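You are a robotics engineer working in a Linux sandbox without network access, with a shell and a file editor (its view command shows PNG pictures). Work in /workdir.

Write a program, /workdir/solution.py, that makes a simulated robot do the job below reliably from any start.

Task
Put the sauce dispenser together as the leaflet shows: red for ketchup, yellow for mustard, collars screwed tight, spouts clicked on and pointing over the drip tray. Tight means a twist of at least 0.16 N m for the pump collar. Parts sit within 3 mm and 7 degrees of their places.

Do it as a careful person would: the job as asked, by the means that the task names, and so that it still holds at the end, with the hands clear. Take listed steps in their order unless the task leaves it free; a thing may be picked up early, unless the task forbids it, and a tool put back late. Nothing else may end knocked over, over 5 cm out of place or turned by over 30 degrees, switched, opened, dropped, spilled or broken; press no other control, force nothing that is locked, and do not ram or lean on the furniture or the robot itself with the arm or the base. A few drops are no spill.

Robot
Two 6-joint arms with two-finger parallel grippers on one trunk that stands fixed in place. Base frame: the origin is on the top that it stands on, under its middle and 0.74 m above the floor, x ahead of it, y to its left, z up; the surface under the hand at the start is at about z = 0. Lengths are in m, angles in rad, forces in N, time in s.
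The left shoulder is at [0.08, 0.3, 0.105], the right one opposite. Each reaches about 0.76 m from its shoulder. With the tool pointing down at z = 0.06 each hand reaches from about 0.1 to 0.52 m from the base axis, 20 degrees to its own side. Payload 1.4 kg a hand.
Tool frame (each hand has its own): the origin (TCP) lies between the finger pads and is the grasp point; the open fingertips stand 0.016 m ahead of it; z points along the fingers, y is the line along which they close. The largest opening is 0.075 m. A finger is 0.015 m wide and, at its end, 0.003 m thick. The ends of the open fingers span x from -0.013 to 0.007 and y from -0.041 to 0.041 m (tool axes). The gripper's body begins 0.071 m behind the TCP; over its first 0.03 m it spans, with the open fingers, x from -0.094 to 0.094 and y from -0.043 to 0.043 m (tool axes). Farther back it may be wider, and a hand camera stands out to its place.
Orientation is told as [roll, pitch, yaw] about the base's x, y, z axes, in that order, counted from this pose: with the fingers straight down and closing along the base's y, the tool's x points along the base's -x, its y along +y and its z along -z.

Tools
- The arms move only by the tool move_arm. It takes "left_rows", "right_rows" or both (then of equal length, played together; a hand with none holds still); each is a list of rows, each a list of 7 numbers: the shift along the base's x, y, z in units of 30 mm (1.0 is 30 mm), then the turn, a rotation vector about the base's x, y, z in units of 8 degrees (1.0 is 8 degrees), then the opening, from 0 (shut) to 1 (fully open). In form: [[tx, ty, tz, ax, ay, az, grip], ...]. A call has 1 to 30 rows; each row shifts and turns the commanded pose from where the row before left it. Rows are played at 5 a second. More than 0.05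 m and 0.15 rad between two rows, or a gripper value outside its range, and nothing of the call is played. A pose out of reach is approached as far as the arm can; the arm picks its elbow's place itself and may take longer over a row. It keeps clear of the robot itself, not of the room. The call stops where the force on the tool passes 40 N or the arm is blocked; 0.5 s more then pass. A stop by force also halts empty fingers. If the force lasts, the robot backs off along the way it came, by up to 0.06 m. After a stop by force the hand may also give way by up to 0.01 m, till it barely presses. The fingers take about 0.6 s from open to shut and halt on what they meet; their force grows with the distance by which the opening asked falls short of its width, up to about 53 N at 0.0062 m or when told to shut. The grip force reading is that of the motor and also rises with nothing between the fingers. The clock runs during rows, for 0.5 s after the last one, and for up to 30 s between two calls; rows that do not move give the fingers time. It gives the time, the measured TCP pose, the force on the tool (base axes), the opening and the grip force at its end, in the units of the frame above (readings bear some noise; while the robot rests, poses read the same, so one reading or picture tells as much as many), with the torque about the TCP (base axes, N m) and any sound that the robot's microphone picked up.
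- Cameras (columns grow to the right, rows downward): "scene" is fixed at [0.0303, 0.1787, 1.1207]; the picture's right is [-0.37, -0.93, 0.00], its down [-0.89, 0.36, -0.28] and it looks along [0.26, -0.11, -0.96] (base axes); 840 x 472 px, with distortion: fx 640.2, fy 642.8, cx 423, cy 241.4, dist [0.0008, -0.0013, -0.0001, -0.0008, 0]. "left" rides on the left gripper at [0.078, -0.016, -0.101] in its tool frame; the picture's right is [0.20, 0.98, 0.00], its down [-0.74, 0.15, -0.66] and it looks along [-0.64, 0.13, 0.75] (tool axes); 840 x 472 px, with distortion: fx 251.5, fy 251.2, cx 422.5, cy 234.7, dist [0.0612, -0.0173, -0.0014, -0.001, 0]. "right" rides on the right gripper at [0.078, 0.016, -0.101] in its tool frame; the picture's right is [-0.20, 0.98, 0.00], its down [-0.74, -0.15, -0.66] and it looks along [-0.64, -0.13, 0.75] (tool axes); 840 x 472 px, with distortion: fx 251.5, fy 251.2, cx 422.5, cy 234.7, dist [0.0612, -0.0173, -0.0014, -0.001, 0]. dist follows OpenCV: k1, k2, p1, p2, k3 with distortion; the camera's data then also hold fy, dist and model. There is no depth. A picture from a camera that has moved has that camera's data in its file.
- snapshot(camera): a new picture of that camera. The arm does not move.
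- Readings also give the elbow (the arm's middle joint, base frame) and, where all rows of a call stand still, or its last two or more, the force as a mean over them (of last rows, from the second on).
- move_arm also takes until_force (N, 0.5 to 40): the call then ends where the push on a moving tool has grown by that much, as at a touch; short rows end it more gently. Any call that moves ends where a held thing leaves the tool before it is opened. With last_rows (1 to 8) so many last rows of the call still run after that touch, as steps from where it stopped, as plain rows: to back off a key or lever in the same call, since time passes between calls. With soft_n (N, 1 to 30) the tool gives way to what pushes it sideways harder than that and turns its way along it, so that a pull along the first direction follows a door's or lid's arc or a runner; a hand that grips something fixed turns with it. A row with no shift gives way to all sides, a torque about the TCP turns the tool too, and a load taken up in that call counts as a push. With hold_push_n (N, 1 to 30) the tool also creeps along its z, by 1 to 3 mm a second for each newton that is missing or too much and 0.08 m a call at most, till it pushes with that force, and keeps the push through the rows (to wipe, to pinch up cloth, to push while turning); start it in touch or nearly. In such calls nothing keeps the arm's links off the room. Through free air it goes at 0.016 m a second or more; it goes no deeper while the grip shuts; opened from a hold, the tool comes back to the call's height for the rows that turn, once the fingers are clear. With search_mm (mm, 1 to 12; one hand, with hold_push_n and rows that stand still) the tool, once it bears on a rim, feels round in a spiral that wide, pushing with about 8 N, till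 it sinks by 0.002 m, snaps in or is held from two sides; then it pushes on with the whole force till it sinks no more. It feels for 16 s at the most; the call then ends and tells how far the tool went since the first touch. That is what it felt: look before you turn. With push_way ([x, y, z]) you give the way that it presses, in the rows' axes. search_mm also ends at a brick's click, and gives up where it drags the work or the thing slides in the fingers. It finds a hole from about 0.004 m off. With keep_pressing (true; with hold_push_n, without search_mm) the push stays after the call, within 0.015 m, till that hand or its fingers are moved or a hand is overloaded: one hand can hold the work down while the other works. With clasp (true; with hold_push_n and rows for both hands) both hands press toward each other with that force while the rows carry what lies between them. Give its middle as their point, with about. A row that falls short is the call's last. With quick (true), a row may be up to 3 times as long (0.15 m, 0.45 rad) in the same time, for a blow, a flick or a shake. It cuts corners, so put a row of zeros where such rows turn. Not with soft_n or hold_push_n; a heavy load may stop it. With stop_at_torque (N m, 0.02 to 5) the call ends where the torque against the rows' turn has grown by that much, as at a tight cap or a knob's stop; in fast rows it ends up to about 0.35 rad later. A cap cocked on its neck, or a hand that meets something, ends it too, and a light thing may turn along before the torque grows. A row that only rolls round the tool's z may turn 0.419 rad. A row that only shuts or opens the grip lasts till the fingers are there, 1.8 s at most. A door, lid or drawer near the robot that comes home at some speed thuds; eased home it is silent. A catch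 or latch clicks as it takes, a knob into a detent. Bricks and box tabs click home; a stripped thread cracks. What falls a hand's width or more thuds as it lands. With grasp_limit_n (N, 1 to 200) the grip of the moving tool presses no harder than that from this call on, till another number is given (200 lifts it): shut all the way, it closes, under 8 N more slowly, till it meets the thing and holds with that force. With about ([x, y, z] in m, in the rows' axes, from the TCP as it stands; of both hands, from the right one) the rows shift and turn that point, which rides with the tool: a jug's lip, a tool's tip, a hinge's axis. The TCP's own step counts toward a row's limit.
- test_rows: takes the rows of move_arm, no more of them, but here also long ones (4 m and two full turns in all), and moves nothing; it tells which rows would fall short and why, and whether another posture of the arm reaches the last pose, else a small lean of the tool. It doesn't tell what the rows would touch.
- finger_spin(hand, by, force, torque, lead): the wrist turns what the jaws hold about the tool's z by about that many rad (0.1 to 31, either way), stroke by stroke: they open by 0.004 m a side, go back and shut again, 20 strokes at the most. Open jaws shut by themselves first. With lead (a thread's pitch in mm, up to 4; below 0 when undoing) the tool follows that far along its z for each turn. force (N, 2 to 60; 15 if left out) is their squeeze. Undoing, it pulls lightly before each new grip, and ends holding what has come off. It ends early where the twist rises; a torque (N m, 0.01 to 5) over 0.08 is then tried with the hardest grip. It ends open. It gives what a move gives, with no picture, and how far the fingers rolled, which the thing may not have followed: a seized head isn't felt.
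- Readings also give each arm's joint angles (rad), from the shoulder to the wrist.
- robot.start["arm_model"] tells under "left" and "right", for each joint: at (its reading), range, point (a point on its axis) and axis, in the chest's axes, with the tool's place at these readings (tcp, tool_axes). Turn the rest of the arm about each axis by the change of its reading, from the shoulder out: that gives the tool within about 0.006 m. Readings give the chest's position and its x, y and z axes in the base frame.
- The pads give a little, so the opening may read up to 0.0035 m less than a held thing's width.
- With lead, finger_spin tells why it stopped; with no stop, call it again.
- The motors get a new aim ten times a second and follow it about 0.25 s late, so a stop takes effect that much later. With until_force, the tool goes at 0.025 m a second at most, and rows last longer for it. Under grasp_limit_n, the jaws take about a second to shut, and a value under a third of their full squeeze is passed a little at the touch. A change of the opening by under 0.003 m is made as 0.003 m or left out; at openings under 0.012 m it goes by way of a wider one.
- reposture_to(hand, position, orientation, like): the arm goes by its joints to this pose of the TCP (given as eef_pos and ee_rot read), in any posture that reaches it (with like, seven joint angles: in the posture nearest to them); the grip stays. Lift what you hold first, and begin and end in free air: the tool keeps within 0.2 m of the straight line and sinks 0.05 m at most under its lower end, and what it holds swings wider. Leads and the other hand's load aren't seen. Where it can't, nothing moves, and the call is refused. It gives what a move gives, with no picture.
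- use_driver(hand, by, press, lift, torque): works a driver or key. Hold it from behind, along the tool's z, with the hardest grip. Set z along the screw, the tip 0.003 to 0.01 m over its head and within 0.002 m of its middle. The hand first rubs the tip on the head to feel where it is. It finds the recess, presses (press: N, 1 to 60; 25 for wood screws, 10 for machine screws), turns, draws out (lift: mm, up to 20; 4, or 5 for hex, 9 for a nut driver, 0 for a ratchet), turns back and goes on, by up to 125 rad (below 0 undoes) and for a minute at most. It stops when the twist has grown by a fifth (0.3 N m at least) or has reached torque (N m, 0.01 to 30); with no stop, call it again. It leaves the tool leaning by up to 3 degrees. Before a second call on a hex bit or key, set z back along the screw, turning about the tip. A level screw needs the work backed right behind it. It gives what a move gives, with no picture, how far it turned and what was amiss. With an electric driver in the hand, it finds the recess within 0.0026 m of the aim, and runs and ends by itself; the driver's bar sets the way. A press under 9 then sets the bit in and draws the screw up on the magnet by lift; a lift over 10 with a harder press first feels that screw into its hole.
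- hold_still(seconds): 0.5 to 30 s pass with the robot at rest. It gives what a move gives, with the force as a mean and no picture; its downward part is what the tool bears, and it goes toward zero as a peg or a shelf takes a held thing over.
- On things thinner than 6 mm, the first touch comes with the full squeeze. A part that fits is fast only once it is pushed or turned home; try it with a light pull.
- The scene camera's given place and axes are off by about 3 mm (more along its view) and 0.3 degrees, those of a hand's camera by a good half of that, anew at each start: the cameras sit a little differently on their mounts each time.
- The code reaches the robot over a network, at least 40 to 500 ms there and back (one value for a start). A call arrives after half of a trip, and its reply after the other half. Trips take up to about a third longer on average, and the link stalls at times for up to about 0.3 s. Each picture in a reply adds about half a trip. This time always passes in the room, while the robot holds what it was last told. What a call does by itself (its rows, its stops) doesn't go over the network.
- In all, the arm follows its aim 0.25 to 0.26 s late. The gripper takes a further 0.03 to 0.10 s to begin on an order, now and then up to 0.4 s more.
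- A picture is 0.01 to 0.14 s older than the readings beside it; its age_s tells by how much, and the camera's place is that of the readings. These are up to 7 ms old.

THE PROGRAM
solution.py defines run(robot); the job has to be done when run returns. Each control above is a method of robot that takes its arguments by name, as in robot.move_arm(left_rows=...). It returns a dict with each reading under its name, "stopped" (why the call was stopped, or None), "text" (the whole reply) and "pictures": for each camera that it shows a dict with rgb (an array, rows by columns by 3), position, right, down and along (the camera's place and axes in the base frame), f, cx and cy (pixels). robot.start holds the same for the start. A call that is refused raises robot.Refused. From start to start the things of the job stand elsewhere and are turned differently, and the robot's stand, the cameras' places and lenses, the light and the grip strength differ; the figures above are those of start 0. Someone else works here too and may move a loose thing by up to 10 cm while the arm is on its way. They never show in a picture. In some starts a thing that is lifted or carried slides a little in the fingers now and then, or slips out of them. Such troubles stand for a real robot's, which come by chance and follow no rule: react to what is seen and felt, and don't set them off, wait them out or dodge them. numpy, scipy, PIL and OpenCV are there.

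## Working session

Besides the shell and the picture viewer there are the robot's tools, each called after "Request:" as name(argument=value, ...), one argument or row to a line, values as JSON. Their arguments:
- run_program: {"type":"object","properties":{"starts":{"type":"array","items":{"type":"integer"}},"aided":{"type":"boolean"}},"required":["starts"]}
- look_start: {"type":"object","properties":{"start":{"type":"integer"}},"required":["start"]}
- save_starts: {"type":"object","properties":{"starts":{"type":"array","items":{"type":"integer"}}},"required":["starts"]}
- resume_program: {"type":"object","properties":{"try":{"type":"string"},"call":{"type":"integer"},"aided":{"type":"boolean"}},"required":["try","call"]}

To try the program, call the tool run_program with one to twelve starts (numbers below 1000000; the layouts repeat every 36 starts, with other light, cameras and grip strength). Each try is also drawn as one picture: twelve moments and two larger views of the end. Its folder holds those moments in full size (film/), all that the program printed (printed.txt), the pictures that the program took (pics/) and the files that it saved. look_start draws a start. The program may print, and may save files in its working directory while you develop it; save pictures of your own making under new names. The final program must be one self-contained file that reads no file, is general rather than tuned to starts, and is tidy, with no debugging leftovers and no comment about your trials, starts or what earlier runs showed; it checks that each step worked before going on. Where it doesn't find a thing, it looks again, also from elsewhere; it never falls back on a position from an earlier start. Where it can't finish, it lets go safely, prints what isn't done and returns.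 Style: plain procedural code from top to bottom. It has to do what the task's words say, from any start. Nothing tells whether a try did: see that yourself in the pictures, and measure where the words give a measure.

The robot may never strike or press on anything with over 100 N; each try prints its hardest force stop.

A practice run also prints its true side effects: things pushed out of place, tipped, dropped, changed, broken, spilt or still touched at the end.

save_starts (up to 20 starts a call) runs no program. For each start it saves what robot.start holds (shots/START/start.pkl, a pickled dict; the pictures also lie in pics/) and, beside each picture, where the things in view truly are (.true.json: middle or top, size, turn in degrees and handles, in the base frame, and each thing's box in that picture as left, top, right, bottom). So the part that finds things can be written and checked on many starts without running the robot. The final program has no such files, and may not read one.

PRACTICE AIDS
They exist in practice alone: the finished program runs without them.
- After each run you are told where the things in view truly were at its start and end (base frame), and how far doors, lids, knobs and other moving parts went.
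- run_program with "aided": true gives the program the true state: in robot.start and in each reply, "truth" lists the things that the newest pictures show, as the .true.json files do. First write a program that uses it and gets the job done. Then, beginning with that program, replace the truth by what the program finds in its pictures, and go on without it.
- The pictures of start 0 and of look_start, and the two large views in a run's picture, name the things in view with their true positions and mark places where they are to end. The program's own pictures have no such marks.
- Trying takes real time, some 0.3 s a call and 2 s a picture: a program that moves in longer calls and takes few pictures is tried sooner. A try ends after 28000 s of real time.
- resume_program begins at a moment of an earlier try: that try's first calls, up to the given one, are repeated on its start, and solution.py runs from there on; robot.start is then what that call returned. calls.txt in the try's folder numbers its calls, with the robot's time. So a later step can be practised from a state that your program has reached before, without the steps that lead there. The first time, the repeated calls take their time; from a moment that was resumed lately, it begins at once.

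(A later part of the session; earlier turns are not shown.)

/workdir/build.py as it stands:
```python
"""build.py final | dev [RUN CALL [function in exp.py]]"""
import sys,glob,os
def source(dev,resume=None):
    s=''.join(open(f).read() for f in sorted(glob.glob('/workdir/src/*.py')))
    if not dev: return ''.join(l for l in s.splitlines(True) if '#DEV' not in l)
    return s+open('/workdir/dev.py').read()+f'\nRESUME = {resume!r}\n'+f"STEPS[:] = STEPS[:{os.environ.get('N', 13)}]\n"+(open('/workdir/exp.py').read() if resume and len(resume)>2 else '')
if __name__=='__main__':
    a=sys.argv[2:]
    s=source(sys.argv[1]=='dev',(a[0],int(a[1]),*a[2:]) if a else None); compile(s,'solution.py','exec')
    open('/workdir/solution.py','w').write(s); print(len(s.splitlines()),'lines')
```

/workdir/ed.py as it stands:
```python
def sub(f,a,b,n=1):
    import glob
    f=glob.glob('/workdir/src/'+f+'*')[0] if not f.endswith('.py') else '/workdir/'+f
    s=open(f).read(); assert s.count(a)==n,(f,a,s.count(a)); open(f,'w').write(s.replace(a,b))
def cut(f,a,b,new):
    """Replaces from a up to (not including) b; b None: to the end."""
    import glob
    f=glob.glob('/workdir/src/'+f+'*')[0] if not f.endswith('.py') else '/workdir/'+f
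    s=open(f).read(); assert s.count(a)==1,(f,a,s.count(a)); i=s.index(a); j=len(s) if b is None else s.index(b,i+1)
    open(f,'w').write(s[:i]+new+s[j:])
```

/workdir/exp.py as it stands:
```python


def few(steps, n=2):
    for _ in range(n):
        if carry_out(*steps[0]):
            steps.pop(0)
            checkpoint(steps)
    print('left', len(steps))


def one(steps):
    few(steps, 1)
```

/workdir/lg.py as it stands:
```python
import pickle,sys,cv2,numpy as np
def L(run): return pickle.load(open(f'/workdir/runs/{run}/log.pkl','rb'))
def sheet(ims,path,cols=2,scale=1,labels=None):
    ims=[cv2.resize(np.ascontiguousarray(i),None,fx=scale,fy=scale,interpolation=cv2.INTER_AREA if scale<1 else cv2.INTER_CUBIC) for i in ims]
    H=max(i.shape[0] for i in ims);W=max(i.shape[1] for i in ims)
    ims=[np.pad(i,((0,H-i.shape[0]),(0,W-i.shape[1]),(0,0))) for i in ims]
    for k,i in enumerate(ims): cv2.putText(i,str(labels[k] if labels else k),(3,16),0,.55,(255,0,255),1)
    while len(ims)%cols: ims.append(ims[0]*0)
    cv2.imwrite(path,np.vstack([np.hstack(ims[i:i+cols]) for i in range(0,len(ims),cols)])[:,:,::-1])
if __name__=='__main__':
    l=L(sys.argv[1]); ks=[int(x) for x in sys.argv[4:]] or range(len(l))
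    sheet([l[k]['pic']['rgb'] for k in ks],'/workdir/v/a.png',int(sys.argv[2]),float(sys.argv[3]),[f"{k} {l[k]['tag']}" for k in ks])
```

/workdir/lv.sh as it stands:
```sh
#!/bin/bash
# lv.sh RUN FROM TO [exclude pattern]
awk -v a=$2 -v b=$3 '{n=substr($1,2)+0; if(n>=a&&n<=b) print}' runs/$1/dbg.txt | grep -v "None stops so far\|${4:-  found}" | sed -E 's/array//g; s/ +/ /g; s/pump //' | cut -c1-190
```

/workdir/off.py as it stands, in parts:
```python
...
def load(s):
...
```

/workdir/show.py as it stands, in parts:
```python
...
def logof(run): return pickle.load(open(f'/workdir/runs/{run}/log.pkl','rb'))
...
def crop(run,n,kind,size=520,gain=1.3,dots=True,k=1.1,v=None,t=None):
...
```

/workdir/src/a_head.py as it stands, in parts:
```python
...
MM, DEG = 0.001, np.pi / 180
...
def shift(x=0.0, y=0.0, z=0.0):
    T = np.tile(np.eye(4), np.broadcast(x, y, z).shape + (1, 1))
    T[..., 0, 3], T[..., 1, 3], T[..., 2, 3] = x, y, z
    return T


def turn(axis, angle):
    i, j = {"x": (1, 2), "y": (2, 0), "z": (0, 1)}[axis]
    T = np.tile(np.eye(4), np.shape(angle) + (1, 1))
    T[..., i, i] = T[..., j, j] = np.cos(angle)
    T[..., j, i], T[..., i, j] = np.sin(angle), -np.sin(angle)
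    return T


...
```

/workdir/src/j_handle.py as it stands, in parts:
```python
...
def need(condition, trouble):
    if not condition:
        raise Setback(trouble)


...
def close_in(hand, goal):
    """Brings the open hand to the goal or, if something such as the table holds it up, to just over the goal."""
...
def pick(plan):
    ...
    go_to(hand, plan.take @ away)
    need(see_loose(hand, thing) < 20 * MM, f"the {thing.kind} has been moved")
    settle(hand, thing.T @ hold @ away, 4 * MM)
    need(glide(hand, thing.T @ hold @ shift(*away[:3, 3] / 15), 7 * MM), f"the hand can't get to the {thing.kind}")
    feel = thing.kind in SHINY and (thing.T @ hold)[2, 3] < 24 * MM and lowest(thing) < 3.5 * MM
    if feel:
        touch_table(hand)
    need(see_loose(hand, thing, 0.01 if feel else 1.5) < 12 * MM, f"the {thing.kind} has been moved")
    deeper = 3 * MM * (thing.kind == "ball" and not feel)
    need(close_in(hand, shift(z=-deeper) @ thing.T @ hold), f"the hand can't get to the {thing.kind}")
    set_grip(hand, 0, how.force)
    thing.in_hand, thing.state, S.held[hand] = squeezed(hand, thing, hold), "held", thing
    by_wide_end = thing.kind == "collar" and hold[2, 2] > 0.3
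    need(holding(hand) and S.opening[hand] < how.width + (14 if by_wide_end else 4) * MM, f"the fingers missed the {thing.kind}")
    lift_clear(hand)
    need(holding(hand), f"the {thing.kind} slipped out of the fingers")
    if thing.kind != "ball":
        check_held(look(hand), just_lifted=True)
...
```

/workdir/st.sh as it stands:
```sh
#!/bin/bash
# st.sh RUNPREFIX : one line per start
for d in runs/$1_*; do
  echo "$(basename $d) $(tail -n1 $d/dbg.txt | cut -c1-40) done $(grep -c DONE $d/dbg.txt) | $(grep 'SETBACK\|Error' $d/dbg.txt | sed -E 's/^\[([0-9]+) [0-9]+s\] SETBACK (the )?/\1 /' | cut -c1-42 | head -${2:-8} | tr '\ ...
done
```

```bash
cd /workdir && ./lv.sh 034_start20 200 440 "refit\|  found" | cut -c1-170 | head -40; python3 show.py 034_start20 | cut -c1-500
```

```text
[201 331s] PICK ball left 2.07 tilt 36 21 at [ 0.484 -0.112] to [0.405 0.224 0.133] 
[206 346s] loose ball 0.57 0.66 [0.306 0.136 0. ] err [-1.2 0. -0.5]
[210 350s] loose ball 0.55 0.43 [-0.975 -0.156 0. ] err [-2.2 -0.2 -0.5]
[216 357s] miss [-0.02 -0.035 -1.855]
[217 359s] SETBACK the fingers missed the ball
[300 518s] PICK ball right 2.21 tilt 21 54 at [ 0.542 -0.257] to [0.405 0.224 0.133] 
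[304 529s] loose ball 0.24 0.33 [-4.442 -0.133 0. ] err [-5.4 -0.1 -0.5]
[313 540s] touched [23.4, 15.5, 14.8, 12.6] -4.5 slack 0.8
[314 540s] loose ball 0.59 0.47 [-1.959 -0.971 0. ] err [-7.4 -1.1 -0.5]
[316 542s] miss [0.244 0.165 1.228]
[318 546s] lifted 17.6 err [-8.5 -0.7 25.2]
[329 562s] lined 1 4 0.9 bear 0.77 [-4.063 2.862 0.645 0.223 0.198 -0.498] rel (([-1.4, -1.5, 0.1]), 33)
[332 566s] mouth 0.85 bear 0.79 [-3.803 3.119 0.917 0.336 0.171 -0.338]
[332 566s] DONE ball red
[413 719s] PICK ball right 1.94 tilt 27 36 at [ 0.521 -0.127] to [0.406 0.104 0.132] 
[417 731s] loose ball 0.24 0.33 [-3.41 0.735 0. ] err [-4.4 0.7 -0.5]
[424 739s] loose ball 0.25 0.33 [-1.044 0.527 0. ] err [-5.5 1.3 -0.5]
[426 741s] miss [-1.019 0.634 -0.13 ]
[428 745s] lifted 17.4 err [-5.7 0.8 26.8]
[435 754s] lined 1 1 0.4 bear 0.76 [-4.276 2.128 -0.88 0.168 -0.026 0.035] rel (([-1.1, 0.3, 4.3]), 18)
[438 758s] mouth 0.8 bear 0.82 [-3.663 1.36 -0.518 0.091 0.105 0.03 ]
[438 758s] DONE ball yellow
[438 758s] cpu 38 rss 390
206:loose 210:loose 224:scene 229:scene 234:again 237:again 240:again 245:around 250:around 255:around 260:around 265:around 270:around 275:around 280:around 285:around 290:around 295:around 300:around 304:loose 314:loose 321:high 329:hover 332:seated 337:scene 342:scene 347:again 350:again 353:again 358:around 363:around 368:around 373:around 378:around 383:around 388:around 393:around 398:around 403:around 408:around 413:around 417:loose 424:loose 430:high 435:hover 438:seated
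```

```bash
cd /workdir && python3 - <<'E'
from show import *
run='034_start20'; lg=logof(run)
for k,(name,kw,r) in enumerate(lg['calls'][6:20]):
    if isinstance(r,dict): print(k+206,name,len(kw.get('left_rows',[])),np.array(r['left_eef_pos'])*1000,r['left_force'],r['left_opening'],r['left_grasp_force'],r['stopped'])
ims=[crop(run,n,'ball',520,1.4,True,5) for n in (206,210)]+[crop(run,n,'ball',520,1.4,False,3) for n in (304,314,417,424)]
sheet(ims,'v/a.png',3,1,['']*len(ims))
for n in (210,224,229):
    m=[m for m in lg['views'] if m['n']==n][-1]
    print(n,[(t['name'],t['centre'],t['yaw']) for t in m['truth'] if 'ball' in t['name']])
E
```

```text
Traceback (most recent call last):
  File "<stdin>", line 4, in <module>
KeyError: 'left_eef_pos'
```

```bash
cd /workdir && python3 - <<'E'
from show import *
run='034_start20'; lg=logof(run)
for k,(name,kw,r) in enumerate(lg['calls'][6:20]):
    if isinstance(r,dict) and 'left_eef_pos' in r: print(k+206,name,len(kw.get('left_rows',[])),np.array(r['left_eef_pos'])*1000,r['left_force'],r['left_opening'],r['left_grasp_force'],r['stopped'])
ims=[crop(run,n,'ball',520,1.4,True,5) for n in (206,210)]+[crop(run,n,'ball',520,1.4,False,3) for n in (304,314,417,424)]
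sheet(ims,'v/a.png',3,1,['']*len(ims))
for n in (210,224,229):
    m=[m for m in lg['views'] if m['n']==n][-1]
    print(n,[(t['name'],t['centre'],t['yaw']) for t in m['truth'] if 'ball' in t['name']])
E
```

```text
207 reposture_to 0 [ 449.9 -110.4   81.4] [0.3, -0.4, 0.8] 0.0406 0.1 None
208 move_arm 2 [ 452.9 -109.2   82.3] [-0.4, 0.1, 0.4] 0.0406 0.0 None
209 move_arm 9 [ 477.8 -117.3   51.3] [-2.6, 2.5, -0.2] 0.0406 0.1 None
211 move_arm 3 [ 478.6 -119.    49.7] [0.4, -1.9, 0.6] 0.0406 0.2 None
212 move_arm 2 [ 479.9 -121.4   50.2] [2.2, -0.8, 1.4] 0.0406 0.1 None
213 move_arm 2 [ 478.3 -118.4   46. ] [0.9, -0.7, 0.4] 0.0406 0.0 None
214 reposture_to 0 [ 477.9 -118.8   46.1] [-0.4, 0.9, 0.1] 0.0406 0.1 None
215 move_arm 2 [ 478.1 -120.1   43.9] [1.3, 0.0, -0.2] 0.0406 0.0 None
216 move_arm 2 [ 479.1 -118.7   43.9] [1.7, -2.3, 0.2] 0.0406 0.1 None
217 move_arm 2 [ 479.  -118.7   43.9] [1.9, -2.5, 0.8] 0.0 16.2 None
218 move_arm 2 [ 478.9 -118.6   43.8] [1.9, -2.1, 1.0] 0.0414 0.0 None
219 move_arm 6 [ 454.4 -108.9   72.7] [1.8, -1.9, -0.2] 0.0414 0.1 None
210 [('valve ball', [0.486, -0.112, 0.024], 86.0), ('valve ball', [0.543, -0.257, 0.01], 0.0), ('ball rest', [0.453, -0.081, 0.007], -69.0)]
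224 [('valve ball', [0.522, -0.127, 0.01], 49.0), ('valve ball', [0.543, -0.257, 0.01], 0.0), ('ball rest', [0.447, -0.072, 0.007], -70.0)]
229 [('valve ball', [0.522, -0.127, 0.01], 49.0), ('valve ball', [0.543, -0.257, 0.01], 0.0)]
```

View /workdir/v/a.png

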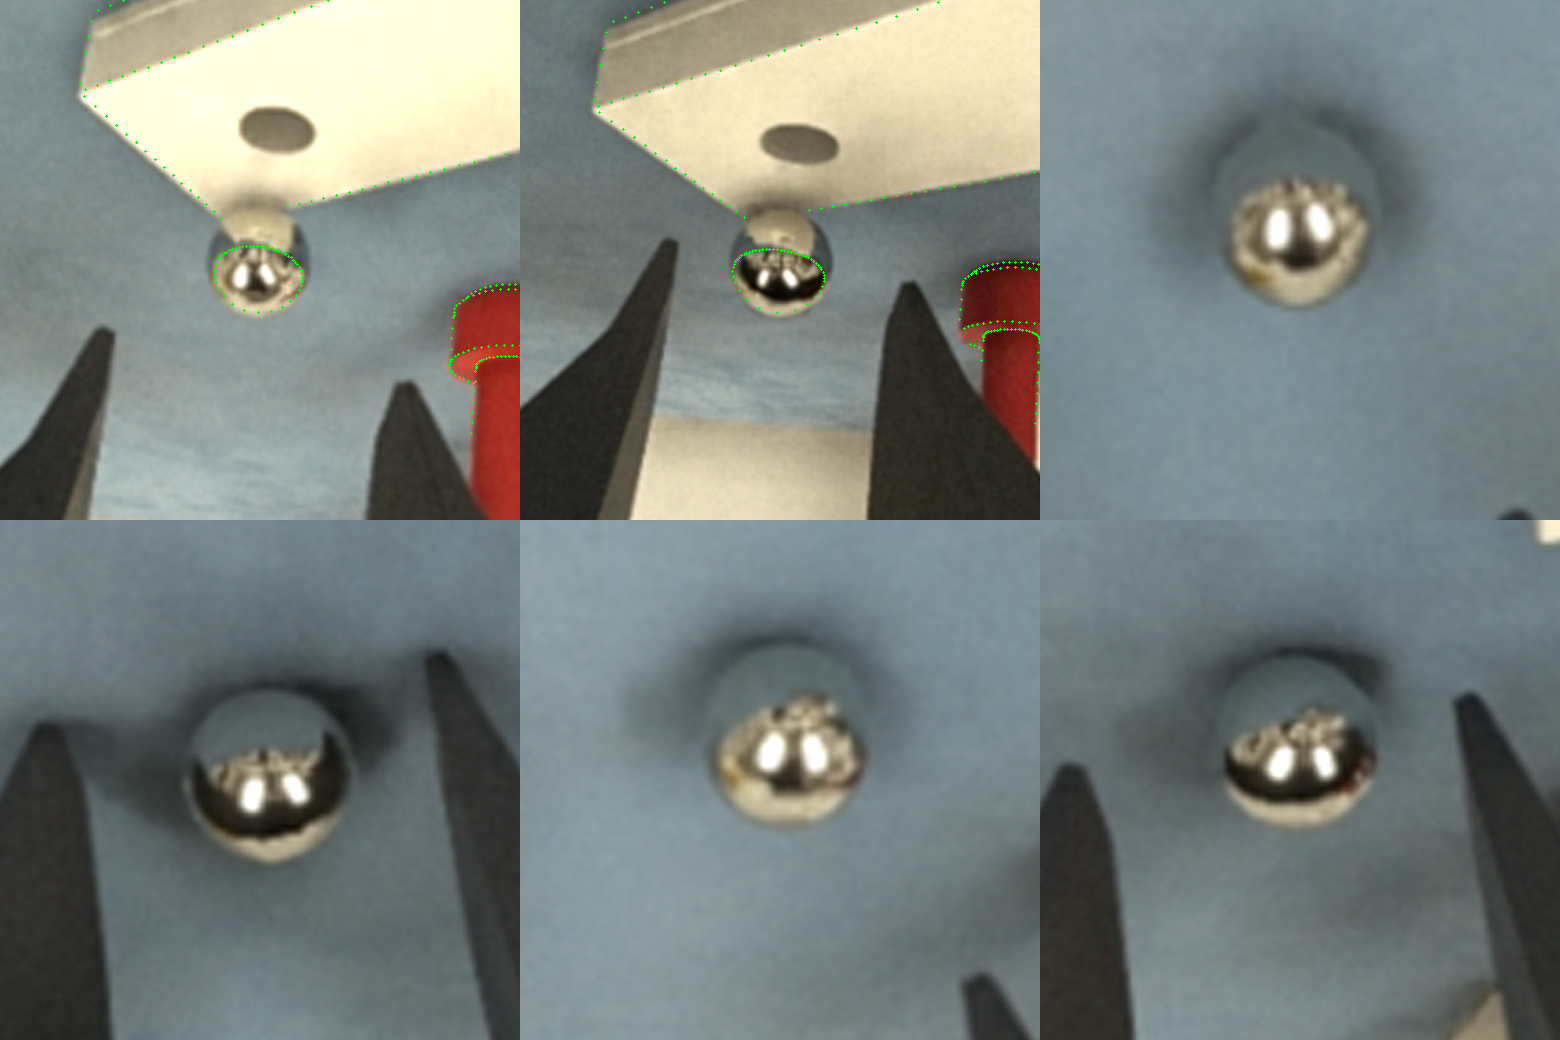

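```bash
cd /workdir && python3 - <<'E'
from show import *
run='029_start20'; lg=logof(run)
for m in lg['views']:
    if 205<m['n']<240: print(m['n'],[(t['name'],t['centre'],t['yaw']) for t in m['truth'] if 'rest' in t['name']])
for k,(name,kw,r) in enumerate(lg['calls'][209:220]):
    if isinstance(r,dict) and 'left_eef_pos' in r: print(k+209,name,len(kw.get('left_rows',[])),np.array(r['left_eef_pos'])*1000,r['left_force'],r['left_opening'],r['left_grasp_force'],r['stopped'])
import json
print('balls on rests in the layouts')
for f in sorted(glob.glob('shots/*/pics/*scene*.true.json')+glob.glob('shots/*/*scene*.true.json')):
    d=json.load(open(f)); d=d if isinstance(d,list) else d.get('things',d)
    for t in d:
        if t['name']=='valve ball' and t['centre'][2]>0.012:
            r=[u for u in d if u['name']=='ball rest'][0]
            p=(turn('z',-r['yaw']*DEG)[:3,:3]@(np.array(t['centre'])-r['centre']))*1000
            print(f.split('/')[1],t['centre'],p.round(0))
E
```

```text
206 [('ball rest', [0.453, -0.081, 0.007], -69.0)]
210 [('ball rest', [0.453, -0.081, 0.007], -69.0)]
225 [('ball rest', [0.448, -0.075, 0.007], -70.0)]
230 []
233 [('ball rest', [0.448, -0.075, 0.007], -70.0)]
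236 [('ball rest', [0.448, -0.075, 0.007], -70.0)]
239 [('ball rest', [0.448, -0.075, 0.007], -70.0)]
209 move_arm 9 [ 476.7 -116.6   51. ] [-2.9, 4.0, -1.1] 0.0406 0.1 None
211 move_arm 2 [ 480.2 -121.1   52.8] [0.9, -1.0, 0.7] 0.0406 0.1 None
212 move_arm 2 [ 480.  -119.1   50.6] [3.3, -3.8, 0.6] 0.0406 0.1 None
213 move_arm 2 [ 479.3 -118.3   48.7] [1.8, -2.9, 0.5] 0.0406 0.1 None
214 reposture_to 0 [ 479.2 -118.3   48.6] [0.2, 0.0, -0.2] 0.0406 0.1 None
215 move_arm 2 [ 481.7 -120.5   50.5] [1.0, -2.1, 0.6] 0.0406 0.1 None
216 move_arm 2 [ 478.5 -117.    43. ] [-0.4, -0.1, 0.5] 0.0406 0.1 None
217 move_arm 2 [ 481.  -118.7   44.5] [2.8, -3.3, 1.2] 0.0406 0.1 None
218 move_arm 2 [ 480.9 -118.6   44.5] [0.1, -0.6, 0.1] 0.0 16.1 None
219 move_arm 2 [ 480.7 -118.8   44.5] [0.5, 0.8, 0.1] 0.0414 0.1 None
balls on rests in the layouts
20 [0.486, -0.112, 0.024] [41. 20. 17.]
35 [0.479, -0.2, 0.024] [43.  7. 17.]
```

```bash
cd /workdir && cat > e.py <<'E'
from ed import *
sub('j','''    deeper = 3 * MM * (thing.kind == "ball" and not feel)
    need(close_in(hand, shift(z=-deeper) @ thing.T @ hold), f"the hand can't get to the {thing.kind}")''',
'''    higher = 1.5 * MM * (thing.kind == "ball" and not feel)  # to keep the fingertips off what it lies on
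    need(close_in(hand, shift(z=higher) @ thing.T @ hold), f"the hand can't get to the {thing.kind}")''')
E
python3 e.py && python3 build.py dev 029_start53 1174 one
```

```text
2632 lines
```

Request:
resume_program(
  try="029_start53",
  call=1174,
  aided=true,
)

```text
start 53: the program ran to its end; ended at 1701 s after 79 calls; force stops 0; side effects: none; picture: runs/035_start53/film.png
truly, at the start (base frame, m): sauce dispenser middle [0.359, 0.03, 0.052], turned -90.0 degrees; drip tray middle [0.541, 0.234, 0.011], turned -76.0 degrees; valve ball middle [0.353, -0.146, 0.01], turned 11.0 degrees; pump spring middle [0.196, 0.329, 0.02], turned 39.0 degrees; pump plunger middle [0.553, -0.039, 0.04], turned 7.0 degrees; pump barrel middle [0.212, -0.075, 0.049], turned -37.0 degrees; valve ball middle [0.559, 0.049, 0.01], turned 53.0 degrees; pump spring middle [0.481, 0.028, 0.02], turned 9.0 degrees; pump plunger middle [0.402, 0.36, 0.04], turned -97.0 degrees; pump collar middle [0.323, 0.321, 0.02], turned -65.0 degrees; pump spout middle [0.233, 0.203, 0.015], turned -100.0 degrees; pump collar middle [0.179, -0.167, 0.02], turned 4.0 degrees; pump spout middle [0.538, -0.128, 0.015], turned 37.0 degrees; ball rest middle [0.48, -0.26, 0.007], turned -90.0 degrees; leaflet middle [0.709, 0.084, 0.133], turned -92.0 degrees
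truly, at the end (base frame, m): sauce dispenser middle [0.357, 0.031, 0.052], turned -91.0 degrees; drip tray middle [0.304, 0.03, 0.015], turned -91.0 degrees; pump barrel middle [0.387, -0.03, 0.078], turned -63.0 degrees; pump spring middle [0.389, 0.091, 0.075], turned 70.0 degrees; pump plunger middle [0.553, -0.039, 0.04], turned 7.0 degrees; pump barrel middle [0.389, 0.091, 0.078], turned 0.0 degrees; valve ball middle [0.387, -0.03, 0.043], turned 64.0 degrees; pump spring middle [0.388, -0.031, 0.075], turned -129.0 degrees; pump plunger middle [0.402, 0.36, 0.04], turned -97.0 degrees; pump collar middle [0.323, 0.321, 0.02], turned -65.0 degrees; pump spout middle [0.234, 0.208, 0.015], turned -78.0 degrees; pump collar middle [0.179, -0.167, 0.02], turned 4.0 degrees; pump spout middle [0.533, -0.122, 0.015], turned 40.0 degrees; ball rest middle [0.48, -0.26, 0.007], turned -90.0 degrees; leaflet middle [0.709, 0.084, 0.133], turned -92.0 degrees
left 6
```

```bash
cd /workdir && python3 build.py dev && cp -r src old/src_036
```

```text
2620 lines
```

Request:
run_program(
  starts=[36,76,48,37,38,39,41,42,44],
  aided=true,
)

```text
start 36: the program ran to its end; ended at 1962 s after 1164 calls; force stops 1, the hardest at 47 N; side effects: none; picture: runs/036_start36/film.png
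truly, at the start (base frame, m): sauce dispenser middle [0.396, 0.134, 0.052], turned 85.0 degrees; drip tray middle [0.473, 0.344, 0.011], turned -3.0 degrees; pump barrel middle [0.54, 0.259, 0.049], turned -147.0 degrees; valve ball middle [0.519, 0.075, 0.01], turned -111.0 degrees; pump spring middle [0.258, 0.087, 0.02], turned -92.0 degrees; pump plunger middle [0.524, -0.046, 0.04], turned 95.0 degrees; pump barrel middle [0.305, -0.194, 0.049], turned 51.0 degrees; valve ball middle [0.395, -0.306, 0.01], turned -9.0 degrees; pump spring middle [0.187, -0.01, 0.02], turned 145.0 degrees; pump plunger middle [0.517, 0.028, 0.04], turned 177.0 degrees; pump collar middle [0.331, 0.485, 0.02], turned -11.0 degrees; pump spout middle [0.174, 0.399, 0.015], turned 13.0 degrees; pump collar middle [0.388, -0.233, 0.02], turned -86.0 degrees; pump spout middle [0.507, -0.301, 0.015], turned 32.0 degrees; ball rest middle [0.48, -0.16, 0.007], turned -90.0 degrees; leaflet middle [0.695, 0.19, 0.133], turned -91.0 degrees
truly, at the end (base frame, m): sauce dispenser middle [0.396, 0.134, 0.052], turned 85.0 degrees; pump plunger middle [0.36, 0.077, 0.135], turned 116.0 degrees; pump plunger middle [0.37, 0.196, 0.135], turned -160.0 degrees; pump collar middle [0.36, 0.077, 0.112], turned -84.0 degrees; pump spout middle [0.395, 0.074, 0.178], turned 86.0 degrees; pump collar middle [0.37, 0.196, 0.112], turned -63.0 degrees; pump spout middle [0.405, 0.194, 0.178], turned 86.0 degrees
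Setback: the collar can't be lined up
The dispenser is put together.

start 76: the program ran to its end; ended at 1505 s after 920 calls; force stops 0; side effects: none; picture: runs/036_start76/film.png
truly, at the start (base frame, m): sauce dispenser middle [0.359, 0.026, 0.052], turned -93.0 degrees; drip tray middle [0.475, 0.422, 0.011], turned -91.0 degrees; pump barrel middle [0.441, 0.235, 0.049], turned -127.0 degrees; valve ball middle [0.373, -0.232, 0.01], turned -28.0 degrees; pump spring middle [0.549, 0.047, 0.02], turned -149.0 degrees; pump plunger middle [0.45, -0.137, 0.04], turned 153.0 degrees; pump barrel middle [0.299, -0.163, 0.049], turned 106.0 degrees; valve ball middle [0.566, -0.321, 0.01], turned 70.0 degrees; pump spring middle [0.554, -0.049, 0.02], turned 123.0 degrees; pump plunger middle [0.572, 0.335, 0.04], turned -34.0 degrees; pump collar middle [0.308, 0.418, 0.02], turned -39.0 degrees; pump spout middle [0.27, 0.228, 0.015], turned -89.0 degrees; pump collar middle [0.336, -0.305, 0.02], turned 110.0 degrees; pump spout middle [0.193, 0.017, 0.015], turned 180.0 degrees; ball rest middle [0.48, -0.26, 0.007], turned -90.0 degrees; leaflet middle [0.705, 0.012, 0.133], turned -90.0 degrees
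truly, at the end (base frame, m): sauce dispenser middle [0.359, 0.026, 0.052], turned -93.0 degrees; drip tray middle [0.306, 0.028, 0.015], turned 87.0 degrees; pump plunger middle [0.393, 0.084, 0.135], turned 169.0 degrees; pump plunger middle [0.388, -0.036, 0.135], turned -89.0 degrees; pump collar middle [0.394, 0.084, 0.112], turned -117.0 degrees; pump spout middle [0.358, 0.085, 0.178], turned -91.0 degrees; pump collar middle [0.388, -0.036, 0.112], turned 173.0 degrees; pump spout middle [0.353, -0.034, 0.178], turned -92.0 degrees
The dispenser is put together.

start 48: the program ran to its end; ended at 2510 s after 1378 calls; force stops 1, the hardest at 40 N; side effects: none; picture: runs/036_start48/film.png
truly, at the start (base frame, m): sauce dispenser middle [0.37, 0.139, 0.052], turned -136.0 degrees; drip tray middle [0.607, 0.249, 0.011], turned -141.0 degrees; pump barrel middle [0.523, 0.315, 0.049], turned 131.0 degrees; valve ball middle [0.384, -0.035, 0.01], turned 93.0 degrees; pump spring middle [0.33, 0.328, 0.02], turned 47.0 degrees; pump plunger middle [0.114, -0.197, 0.04], turned -47.0 degrees; pump barrel middle [0.539, 0.111, 0.049], turned 22.0 degrees; valve ball middle [0.262, -0.047, 0.01], turned 40.0 degrees; pump spring middle [0.293, -0.236, 0.02], turned 150.0 degrees; pump plunger middle [0.591, 0.377, 0.04], turned 66.0 degrees; pump collar middle [0.827, 0.363, 0.02], turned -65.0 degrees; pump spout middle [0.459, 0.438, 0.015], turned -145.0 degrees; pump collar middle [0.188, -0.084, 0.02], turned 40.0 degrees; pump spout middle [0.025, -0.151, 0.015], turned -54.0 degrees; ball rest middle [0.262, -0.134, 0.007], turned -135.0 degrees; yellow mustard refill middle [0.198, -0.552, 0.13], turned -130.0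 degrees
truly, at the end (base frame, m): sauce dispenser middle [0.348, 0.012, 0.052], turned -51.0 degrees; drip tray middle [0.321, -0.124, 0.023], turned -92.0 degrees; pump plunger middle [0.41, -0.015, 0.135], turned 103.0 degrees; pump collar middle [0.41, -0.014, 0.112], turned 171.0 degrees; pump spout middle [0.307, 0.056, 0.178], turned -51.0 degrees; pump collar middle [0.334, 0.079, 0.112], turned 170.0 degrees; pump spout middle [0.383, -0.037, 0.178], turned -50.0 degrees; yellow mustard refill middle [0.198, -0.552, 0.13], turned -130.0 degrees; ball rest middle [0.26, -0.134, 0.007], turned -135.0 degrees
Setback: no free way for the arm
Setback: the dispenser is no longer where it was
Setback: the collar won't go into its place
Setback: the spout doesn't click on
The dispenser is put together.

start 37: the program ran to its end; ended at 1516 s after 868 calls; force stops 0; side effects: none; picture: runs/036_start37/film.png
truly, at the start (base frame, m): sauce dispenser middle [0.203, -0.05, 0.052], turned 3.0 degrees; drip tray middle [0.489, 0.21, 0.011], turned -96.0 degrees; pump barrel middle [0.4, -0.025, 0.049], turned -90.0 degrees; valve ball middle [0.473, -0.127, 0.01], turned 130.0 degrees; pump spring middle [0.21, 0.142, 0.02], turned -147.0 degrees; pump plunger middle [0.318, -0.433, 0.04], turned -14.0 degrees; pump barrel middle [0.484, 0.025, 0.049], turned 82.0 degrees; valve ball middle [0.392, -0.307, 0.01], turned 149.0 degrees; pump spring middle [0.513, -0.06, 0.02], turned 76.0 degrees; pump plunger middle [0.413, 0.087, 0.04], turned -171.0 degrees; pump collar middle [0.173, 0.383, 0.02], turned 145.0 degrees; pump spout middle [0.335, 0.185, 0.015], turned 62.0 degrees; pump collar middle [0.395, -0.125, 0.02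], turned 44.0 degrees; pump spout middle [0.198, -0.236, 0.015], turned -32.0 degrees; ball rest middle [0.43, -0.31, 0.007], turned -90.0 degrees; leaflet middle [0.658, -0.066, 0.133], turned -91.0 degrees
truly, at the end (base frame, m): sauce dispenser middle [0.203, -0.05, 0.052], turned 3.0 degrees; drip tray middle [0.206, -0.102, 0.015], turned 3.0 degrees; pump plunger middle [0.142, -0.022, 0.135], turned 93.0 degrees; pump plunger middle [0.262, -0.016, 0.135], turned 163.0 degrees; pump collar middle [0.262, -0.016, 0.112], turned -111.0 degrees; pump spout middle [0.143, -0.057, 0.178], turned 3.0 degrees; pump collar middle [0.142, -0.022, 0.112], turned 107.0 degrees; pump spout middle [0.264, -0.051, 0.178], turned 4.0 degrees; ball rest middle [0.43, -0.31, 0.007], turned -90.0 degrees
The dispenser is put together.

start 38: the program ran to its end; ended at 1450 s after 896 calls; force stops 0; side effects: none; picture: runs/036_start38/film.png
truly, at the start (base frame, m): sauce dispenser middle [0.273, 0.333, 0.052], turned -92.0 degrees; drip tray middle [0.326, 0.67, 0.011], turned 89.0 degrees; pump barrel middle [0.428, 0.368, 0.049], turned 97.0 degrees; valve ball middle [0.385, -0.064, 0.01], turned 117.0 degrees; pump spring middle [0.29, 0.519, 0.02], turned -116.0 degrees; pump plunger middle [0.146, 0.418, 0.04], turned 174.0 degrees; pump barrel middle [0.47, -0.003, 0.049], turned -79.0 degrees; valve ball middle [0.28, 0.135, 0.01], turned -170.0 degrees; pump spring middle [0.402, 0.237, 0.02], turned 176.0 degrees; pump plunger middle [0.371, 0.514, 0.04], turned -26.0 degrees; pump collar middle [0.025, 0.561, 0.02], turned 24.0 degrees; pump spout middle [0.091, 0.704, 0.015], turned -69.0 degrees; pump collar middle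 [0.313, -0.066, 0.02], turned 34.0 degrees; pump spout middle [0.073, 0.146, 0.015], turned -114.0 degrees; leaflet middle [0.623, 0.328, 0.133], turned -90.0 degrees; yellow mustard refill middle [0.63, -0.3, 0.13], turned -85.0 degrees
truly, at the end (base frame, m): sauce dispenser middle [0.273, 0.333, 0.052], turned -92.0 degrees; drip tray middle [0.223, 0.335, 0.015], turned 88.0 degrees; pump plunger middle [0.306, 0.392, 0.135], turned 105.0 degrees; pump plunger middle [0.303, 0.272, 0.135], turned -51.0 degrees; pump collar middle [0.306, 0.392, 0.112], turned -76.0 degrees; pump spout middle [0.271, 0.393, 0.178], turned -92.0 degrees; pump collar middle [0.303, 0.272, 0.112], turned 83.0 degrees; pump spout middle [0.267, 0.272, 0.178], turned -91.0 degrees
The dispenser is put together.

start 39: the program ran to its end; ended at 1822 s after 1190 calls; force stops 0; side effects: none; picture: runs/036_start39/film.png
truly, at the start (base frame, m): sauce dispenser middle [0.468, 0.114, 0.052], turned 135.0 degrees; drip tray middle [0.696, 0.244, 0.011], turned -137.0 degrees; pump barrel middle [0.61, 0.36, 0.049], turned 60.0 degrees; valve ball middle [0.276, -0.041, 0.01], turned 154.0 degrees; pump spring middle [0.376, 0.408, 0.02], turned 8.0 degrees; pump plunger middle [0.583, -0.019, 0.04], turned 33.0 degrees; pump barrel middle [0.242, 0.033, 0.049], turned 67.0 degrees; valve ball middle [0.441, -0.086, 0.01], turned -147.0 degrees; pump spring middle [0.367, 0.293, 0.02], turned -178.0 degrees; pump plunger middle [0.781, 0.179, 0.04], turned 106.0 degrees; pump collar middle [0.719, 0.394, 0.02], turned -127.0 degrees; pump spout middle [0.527, 0.309, 0.015], turned 69.0 degrees; pump collar middle [0.172, -0.11, 0.02], turned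 6.0 degrees; pump spout middle [0.306, -0.327, 0.015], turned -79.0 degrees; ball rest middle [0.297, -0.17, 0.007], turned -135.0 degrees; yellow mustard refill middle [0.233, -0.587, 0.13], turned -130.0 degrees
truly, at the end (base frame, m): sauce dispenser middle [0.468, 0.114, 0.052], turned 135.0 degrees; drip tray middle [0.506, 0.149, 0.015], turned -45.0 degrees; pump plunger middle [0.488, 0.05, 0.135], turned -3.0 degrees; pump plunger middle [0.404, 0.135, 0.135], turned 89.0 degrees; pump collar middle [0.403, 0.134, 0.112], turned -152.0 degrees; pump spout middle [0.513, 0.074, 0.178], turned 134.0 degrees; pump collar middle [0.488, 0.049, 0.112], turned 56.0 degrees; pump spout middle [0.43, 0.158, 0.178], turned 133.0 degrees; yellow mustard refill middle [0.233, -0.587, 0.13], turned -130.0 degrees; ball rest middle [0.297, -0.17, 0.007], turned -135.0 degrees
Setback: the tray won't go into its recess
The dispenser is put together.

start 41: the program ran to its end; ended at 1764 s after 931 calls; force stops 0; side effects: none; picture: runs/036_start41/film.png
truly, at the start (base frame, m): sauce dispenser middle [0.375, 0.015, 0.052], turned -89.0 degrees; drip tray middle [0.485, 0.363, 0.011], turned -168.0 degrees; pump barrel middle [0.249, 0.229, 0.049], turned -66.0 degrees; valve ball middle [0.475, -0.147, 0.01], turned -148.0 degrees; pump spring middle [0.481, 0.272, 0.02], turned -44.0 degrees; pump plunger middle [0.267, -0.263, 0.04], turned 170.0 degrees; pump barrel middle [0.38, -0.176, 0.049], turned 31.0 degrees; valve ball middle [0.527, 0.049, 0.01], turned -119.0 degrees; pump spring middle [0.252, -0.039, 0.02], turned -98.0 degrees; pump plunger middle [0.172, 0.153, 0.04], turned -47.0 degrees; pump collar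 middle [0.424, 0.198, 0.02], turned -176.0 degrees; pump spout middle [0.519, 0.131, 0.015], turned 2.0 degrees; pump collar middle [0.277, -0.397, 0.02], turned -173.0 degrees; pump spout middle [0.523, -0.033, 0.015], turned 0.0 degrees; ball rest middle [0.48, -0.26, 0.007], turned -90.0 degrees; leaflet middle [0.686, 0.05, 0.133], turned -86.0 degrees
truly, at the end (base frame, m): sauce dispenser middle [0.375, 0.015, 0.052], turned -89.0 degrees; drip tray middle [0.322, 0.012, 0.015], turned 92.0 degrees; pump plunger middle [0.404, 0.076, 0.135], turned -107.0 degrees; pump plunger middle [0.408, -0.044, 0.135], turned -81.0 degrees; pump collar middle [0.405, 0.076, 0.112], turned -165.0 degrees; pump spout middle [0.369, 0.075, 0.178], turned -88.0 degrees; pump collar middle [0.408, -0.044, 0.112], turned -76.0 degrees; pump spout middle [0.373, -0.046, 0.178], turned -87.0 degrees
The dispenser is put together.

start 42: the program ran to its end; ended at 1519 s after 867 calls; force stops 0; side effects: none; picture: runs/036_start42/film.png
truly, at the start (base frame, m): sauce dispenser middle [0.246, 0.048, 0.052], turned -173.0 degrees; drip tray middle [0.407, 0.357, 0.011], turned -90.0 degrees; pump barrel middle [0.289, 0.331, 0.049], turned 150.0 degrees; valve ball middle [0.476, -0.208, 0.01], turned -18.0 degrees; pump spring middle [0.5, 0.231, 0.02], turned -82.0 degrees; pump plunger middle [0.521, -0.065, 0.04], turned -33.0 degrees; pump barrel middle [0.444, 0.125, 0.049], turned -75.0 degrees; valve ball middle [0.488, -0.163, 0.01], turned -6.0 degrees; pump spring middle [0.195, -0.115, 0.02], turned 40.0 degrees; pump plunger middle [0.146, 0.209, 0.04], turned -164.0 degrees; pump spout middle [0.287, 0.248, 0.015],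 turned -99.0 degrees; pump collar middle [0.344, -0.093, 0.02], turned -175.0 degrees; pump spout middle [0.313, -0.322, 0.015], turned -44.0 degrees; ball rest middle [0.43, -0.21, 0.007], turned -90.0 degrees; leaflet middle [0.659, 0.154, 0.133], turned -92.0 degrees; yellow mustard refill middle [0.68, -0.55, 0.13], turned -85.0 degrees
truly, at the end (base frame, m): sauce dispenser middle [0.246, 0.048, 0.052], turned -174.0 degrees; drip tray middle [0.241, 0.101, 0.015], turned -173.0 degrees; pump plunger middle [0.309, 0.023, 0.135], turned -5.0 degrees; pump plunger middle [0.189, 0.01, 0.135], turned 170.0 degrees; pump collar middle [0.309, 0.023, 0.112], turned -139.0 degrees; pump spout middle [0.304, 0.058, 0.178], turned -173.0 degrees; pump collar middle [0.19, 0.01, 0.112], turned -164.0 degrees; pump spout middle [0.186, 0.045, 0.178], turned -174.0 degrees
The dispenser is put together.

start 44: the program ran to its end; ended at 1878 s after 1026 calls; force stops 0; side effects: none; picture: runs/036_start44/film.png
truly, at the start (base frame, m): sauce dispenser middle [0.288, 0.055, 0.052], turned 176.0 degrees; drip tray middle [0.59, 0.48, 0.011], turned -167.0 degrees; pump barrel middle [0.524, 0.17, 0.049], turned 18.0 degrees; valve ball middle [0.319, -0.265, 0.01], turned 60.0 degrees; pump spring middle [0.331, 0.403, 0.02], turned -91.0 degrees; pump plunger middle [0.561, -0.066, 0.04], turned -101.0 degrees; pump barrel middle [0.388, -0.242, 0.049], turned -22.0 degrees; valve ball middle [0.483, -0.279, 0.01], turned -173.0 degrees; pump spring middle [0.201, -0.08, 0.02], turned -140.0 degrees; pump plunger middle [0.469, 0.228, 0.04], turned 178.0 degrees; pump collar middle [0.246, 0.393, 0.02], turned -24.0 degrees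; pump spout middle [0.166, 0.222, 0.015], turned 6.0 degrees; pump collar middle [0.384, -0.136, 0.02], turned -5.0 degrees; pump spout middle [0.489, 0.019, 0.015], turned 53.0 degrees; ball rest middle [0.48, -0.16, 0.007], turned -90.0 degrees; leaflet middle [0.703, 0.171, 0.133], turned -90.0 degrees
truly, at the end (base frame, m): sauce dispenser middle [0.288, 0.055, 0.052], turned 176.0 degrees; drip tray middle [0.293, 0.107, 0.015], turned 176.0 degrees; pump plunger middle [0.346, 0.02, 0.135], turned -75.0 degrees; pump plunger middle [0.226, 0.027, 0.135], turned 127.0 degrees; pump collar middle [0.346, 0.02, 0.112], turned -131.0 degrees; pump spout middle [0.349, 0.055, 0.178], turned 176.0 degrees; pump collar middle [0.226, 0.027, 0.112], turned 34.0 degrees; pump spout middle [0.228, 0.062, 0.178], turned 176.0 degrees
Setback: the spring is no longer where it was
Setback: the hand can't get to the spout
Setback: the hand can't get to the spout
The dispenser is put together.
```

```bash
cd /workdir; ./st.sh 036; grep -n "DRAG\|SETBACK\|PICK\|DONE\|dragged\|on top\|NOTE" runs/036_start48/dbg.txt | grep -v "None stops" | sed -E 's/^[0-9]+://; s/ +/ /g' | cut -c1-170 | tail -45
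```

```text
036_start36 [1164 1962s] cpu 135 rss 558 done 13 | 771 collar can't be lined up;
036_start37 [868 1515s] cpu 86 rss 440 done 13 | 
036_start38 [896 1449s] cpu 106 rss 548 done 13 | 
036_start39 [1190 1821s] cpu 103 rss 447 done 13 | 227 tray won't go into its recess;
036_start41 [931 1763s] cpu 126 rss 455 done 13 | 
036_start42 [867 1518s] cpu 89 rss 450 done 13 | 
036_start44 [1026 1877s] cpu 123 rss 441 done 13 | 273 spring is no longer where it was;933 hand can't get to the spout;943 hand can't get to the spout;
036_start48 [1378 2509s] cpu 234 rss 448 done 13 | 636 no free way for the arm;782 dispenser is no longer where it was;957 collar won't go into its place;1257 spout doesn't click on;
036_start76 [920 1504s] cpu 84 rss 445 done 13 | 
[354 586s] NOTE move_arm stopped in row 5 (left hand): it sank and bears again, or is held from two sides; the commanded pose is now the measured one the left tool went s
[358 601s] DONE spring red
[359 601s] PICK spring right 1.37 tilt 24 24 at [ 0.296 -0.236] to [0.35 0.075 0.108] 
[392 653s] DONE spring yellow
[393 653s] PICK plunger left 3.24 tilt 45 45 at [ 0.116 -0.197] to [0.436 0.159 0.097] 
[403 674s] NOTE move_arm None left hand out of reach, approached as far as the arm can: row 1 (row 1: the arm would meet the robot's body; short by 0.005 m and 0.017 rad)
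[405 677s] NOTE move_arm None left hand out of reach, approached as far as the arm can: row 1 (row 1: the arm would meet the robot's body; short by 0.01 m and 0.017 rad)
[407 679s] NOTE move_arm None left hand out of reach, approached as far as the arm can: row 1 (row 1: the arm would meet the robot's body; short by 0.011 m and 0.035 rad)
[409 681s] NOTE move_arm None left hand out of reach, approached as far as the arm can: row 1 (row 1: the arm would meet the robot's body; short by 0.011 m and 0.017 rad)
[411 684s] NOTE move_arm None left hand out of reach, approached as far as the arm can: row 1 (row 1: the arm would meet the robot's body; short by 0.015 m and 0.017 rad)
[441 726s] DONE plunger red
[442 726s] PICK plunger left 1.37 tilt 27 27 at [0.591 0.379] to [0.35 0.075 0.097] 
[482 785s] DONE plunger yellow
[483 785s] PICK collar left 1.31 tilt 27 27 at [ 0.19 -0.083] to [0.436 0.159 0.102] 
[619 1066s] NOTE move_arm stopped in row 22 (left hand): the held thing left the tool; the commanded pose is now the measured one stopped in row 22 (left hand): the held 
[633 1098s] DONE collar red
[634 1098s] DRAG collar left 3.94306833290054 0 75 75
[636 1105s] NOTE move_arm stopped in row 15 (left hand): the held thing left the tool; the commanded pose is now the measured one stopped in row 15 (left hand): the held 
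[636 1109s] SETBACK no free way for the arm
[693 1298s] DRAG collar left 3.9438490184555475 0 75 75
[706 1338s] on top [47.1, 46.6, 46.1] [-2.587 1.236 2.861]
[707 1338s] NOTE move_arm None the left forearm leant on something, up to 11 N
[707 1344s] dragged [7.3, 1.8, 2.0] ('pump collar', [0.827, 0.363, 0.02], -65.0, 0, [0.0, 0.04])
[708 1344s] NOTE move_arm None the left forearm leant on something, up to 7 N
[727 1378s] PICK collar left 4.05 tilt 48 48 at [0.713 0.377] to [ 0.2 -0. 0. ] 
[764 1443s] PICK collar right 1.05 tilt 24 24 at [ 0.201 -0.003] to [ 0.03 -0.536 0.102] 
[782 1496s] SETBACK the dispenser is no longer where it was
[815 1566s] PICK collar right 1.38 tilt 30 30 at [ 0.159 -0.082] to [ 0.412 -0.013 0.102] 
[957 1752s] SETBACK the collar won't go into its place
[973 1780s] PICK collar right 1.41 tilt 30 30 at [ 0.397 -0.282] to [ 0.412 -0.013 0.102] 
[1015 1838s] NOTE move_arm None the right tool went since the first touch: [-0.001, -0.0004, 0.0014]
[1034 1878s] NOTE move_arm None the right tool went since the first touch: [0.0004, 0.0007, 0.0008]
[1035 1896s] NOTE reposture_to stopped (right hand): the force on the tool passed its limit at 40 N (the readings are from after the stop); the commanded pose is now the 
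[1052 1916s] NOTE move_arm None the right tool went since the first touch: [0.0005, 0.0008, -0.0034]
[1053 1934s] NOTE move_arm None right hand out of reach, approached as far as the arm can: row 1 (row 1: the arm can't take that pose from this posture; short by 0.0 m an
[1164 2176s] NOTE move_arm stopped in row 24 (right hand): the held thing left the tool; the commanded pose is now the measured one stopped in row 24 (right hand): the he
[1181 2212s] DONE collar yellow
[1182 2212s] PICK spout left 2.37 tilt 30 30 at [0.48 0.411] to [0.336 0.079 0.164] 
[1257 2319s] SETBACK the spout doesn't click on
[1273 2348s] PICK spout left 2.32 tilt 33 33 at [0.276 0.318] to [0.336 0.079 0.164] 
[1329 2427s] NOTE move_arm None heard: snap
[1337 2442s] DONE spout red
[1338 2442s] PICK spout right 1.96 tilt 27 27 at [ 0.055 -0.13 ] to [ 0.412 -0.013 0.164] 
[1369 2494s] NOTE move_arm None heard: snap
[1378 2509s] DONE spout yellow
```

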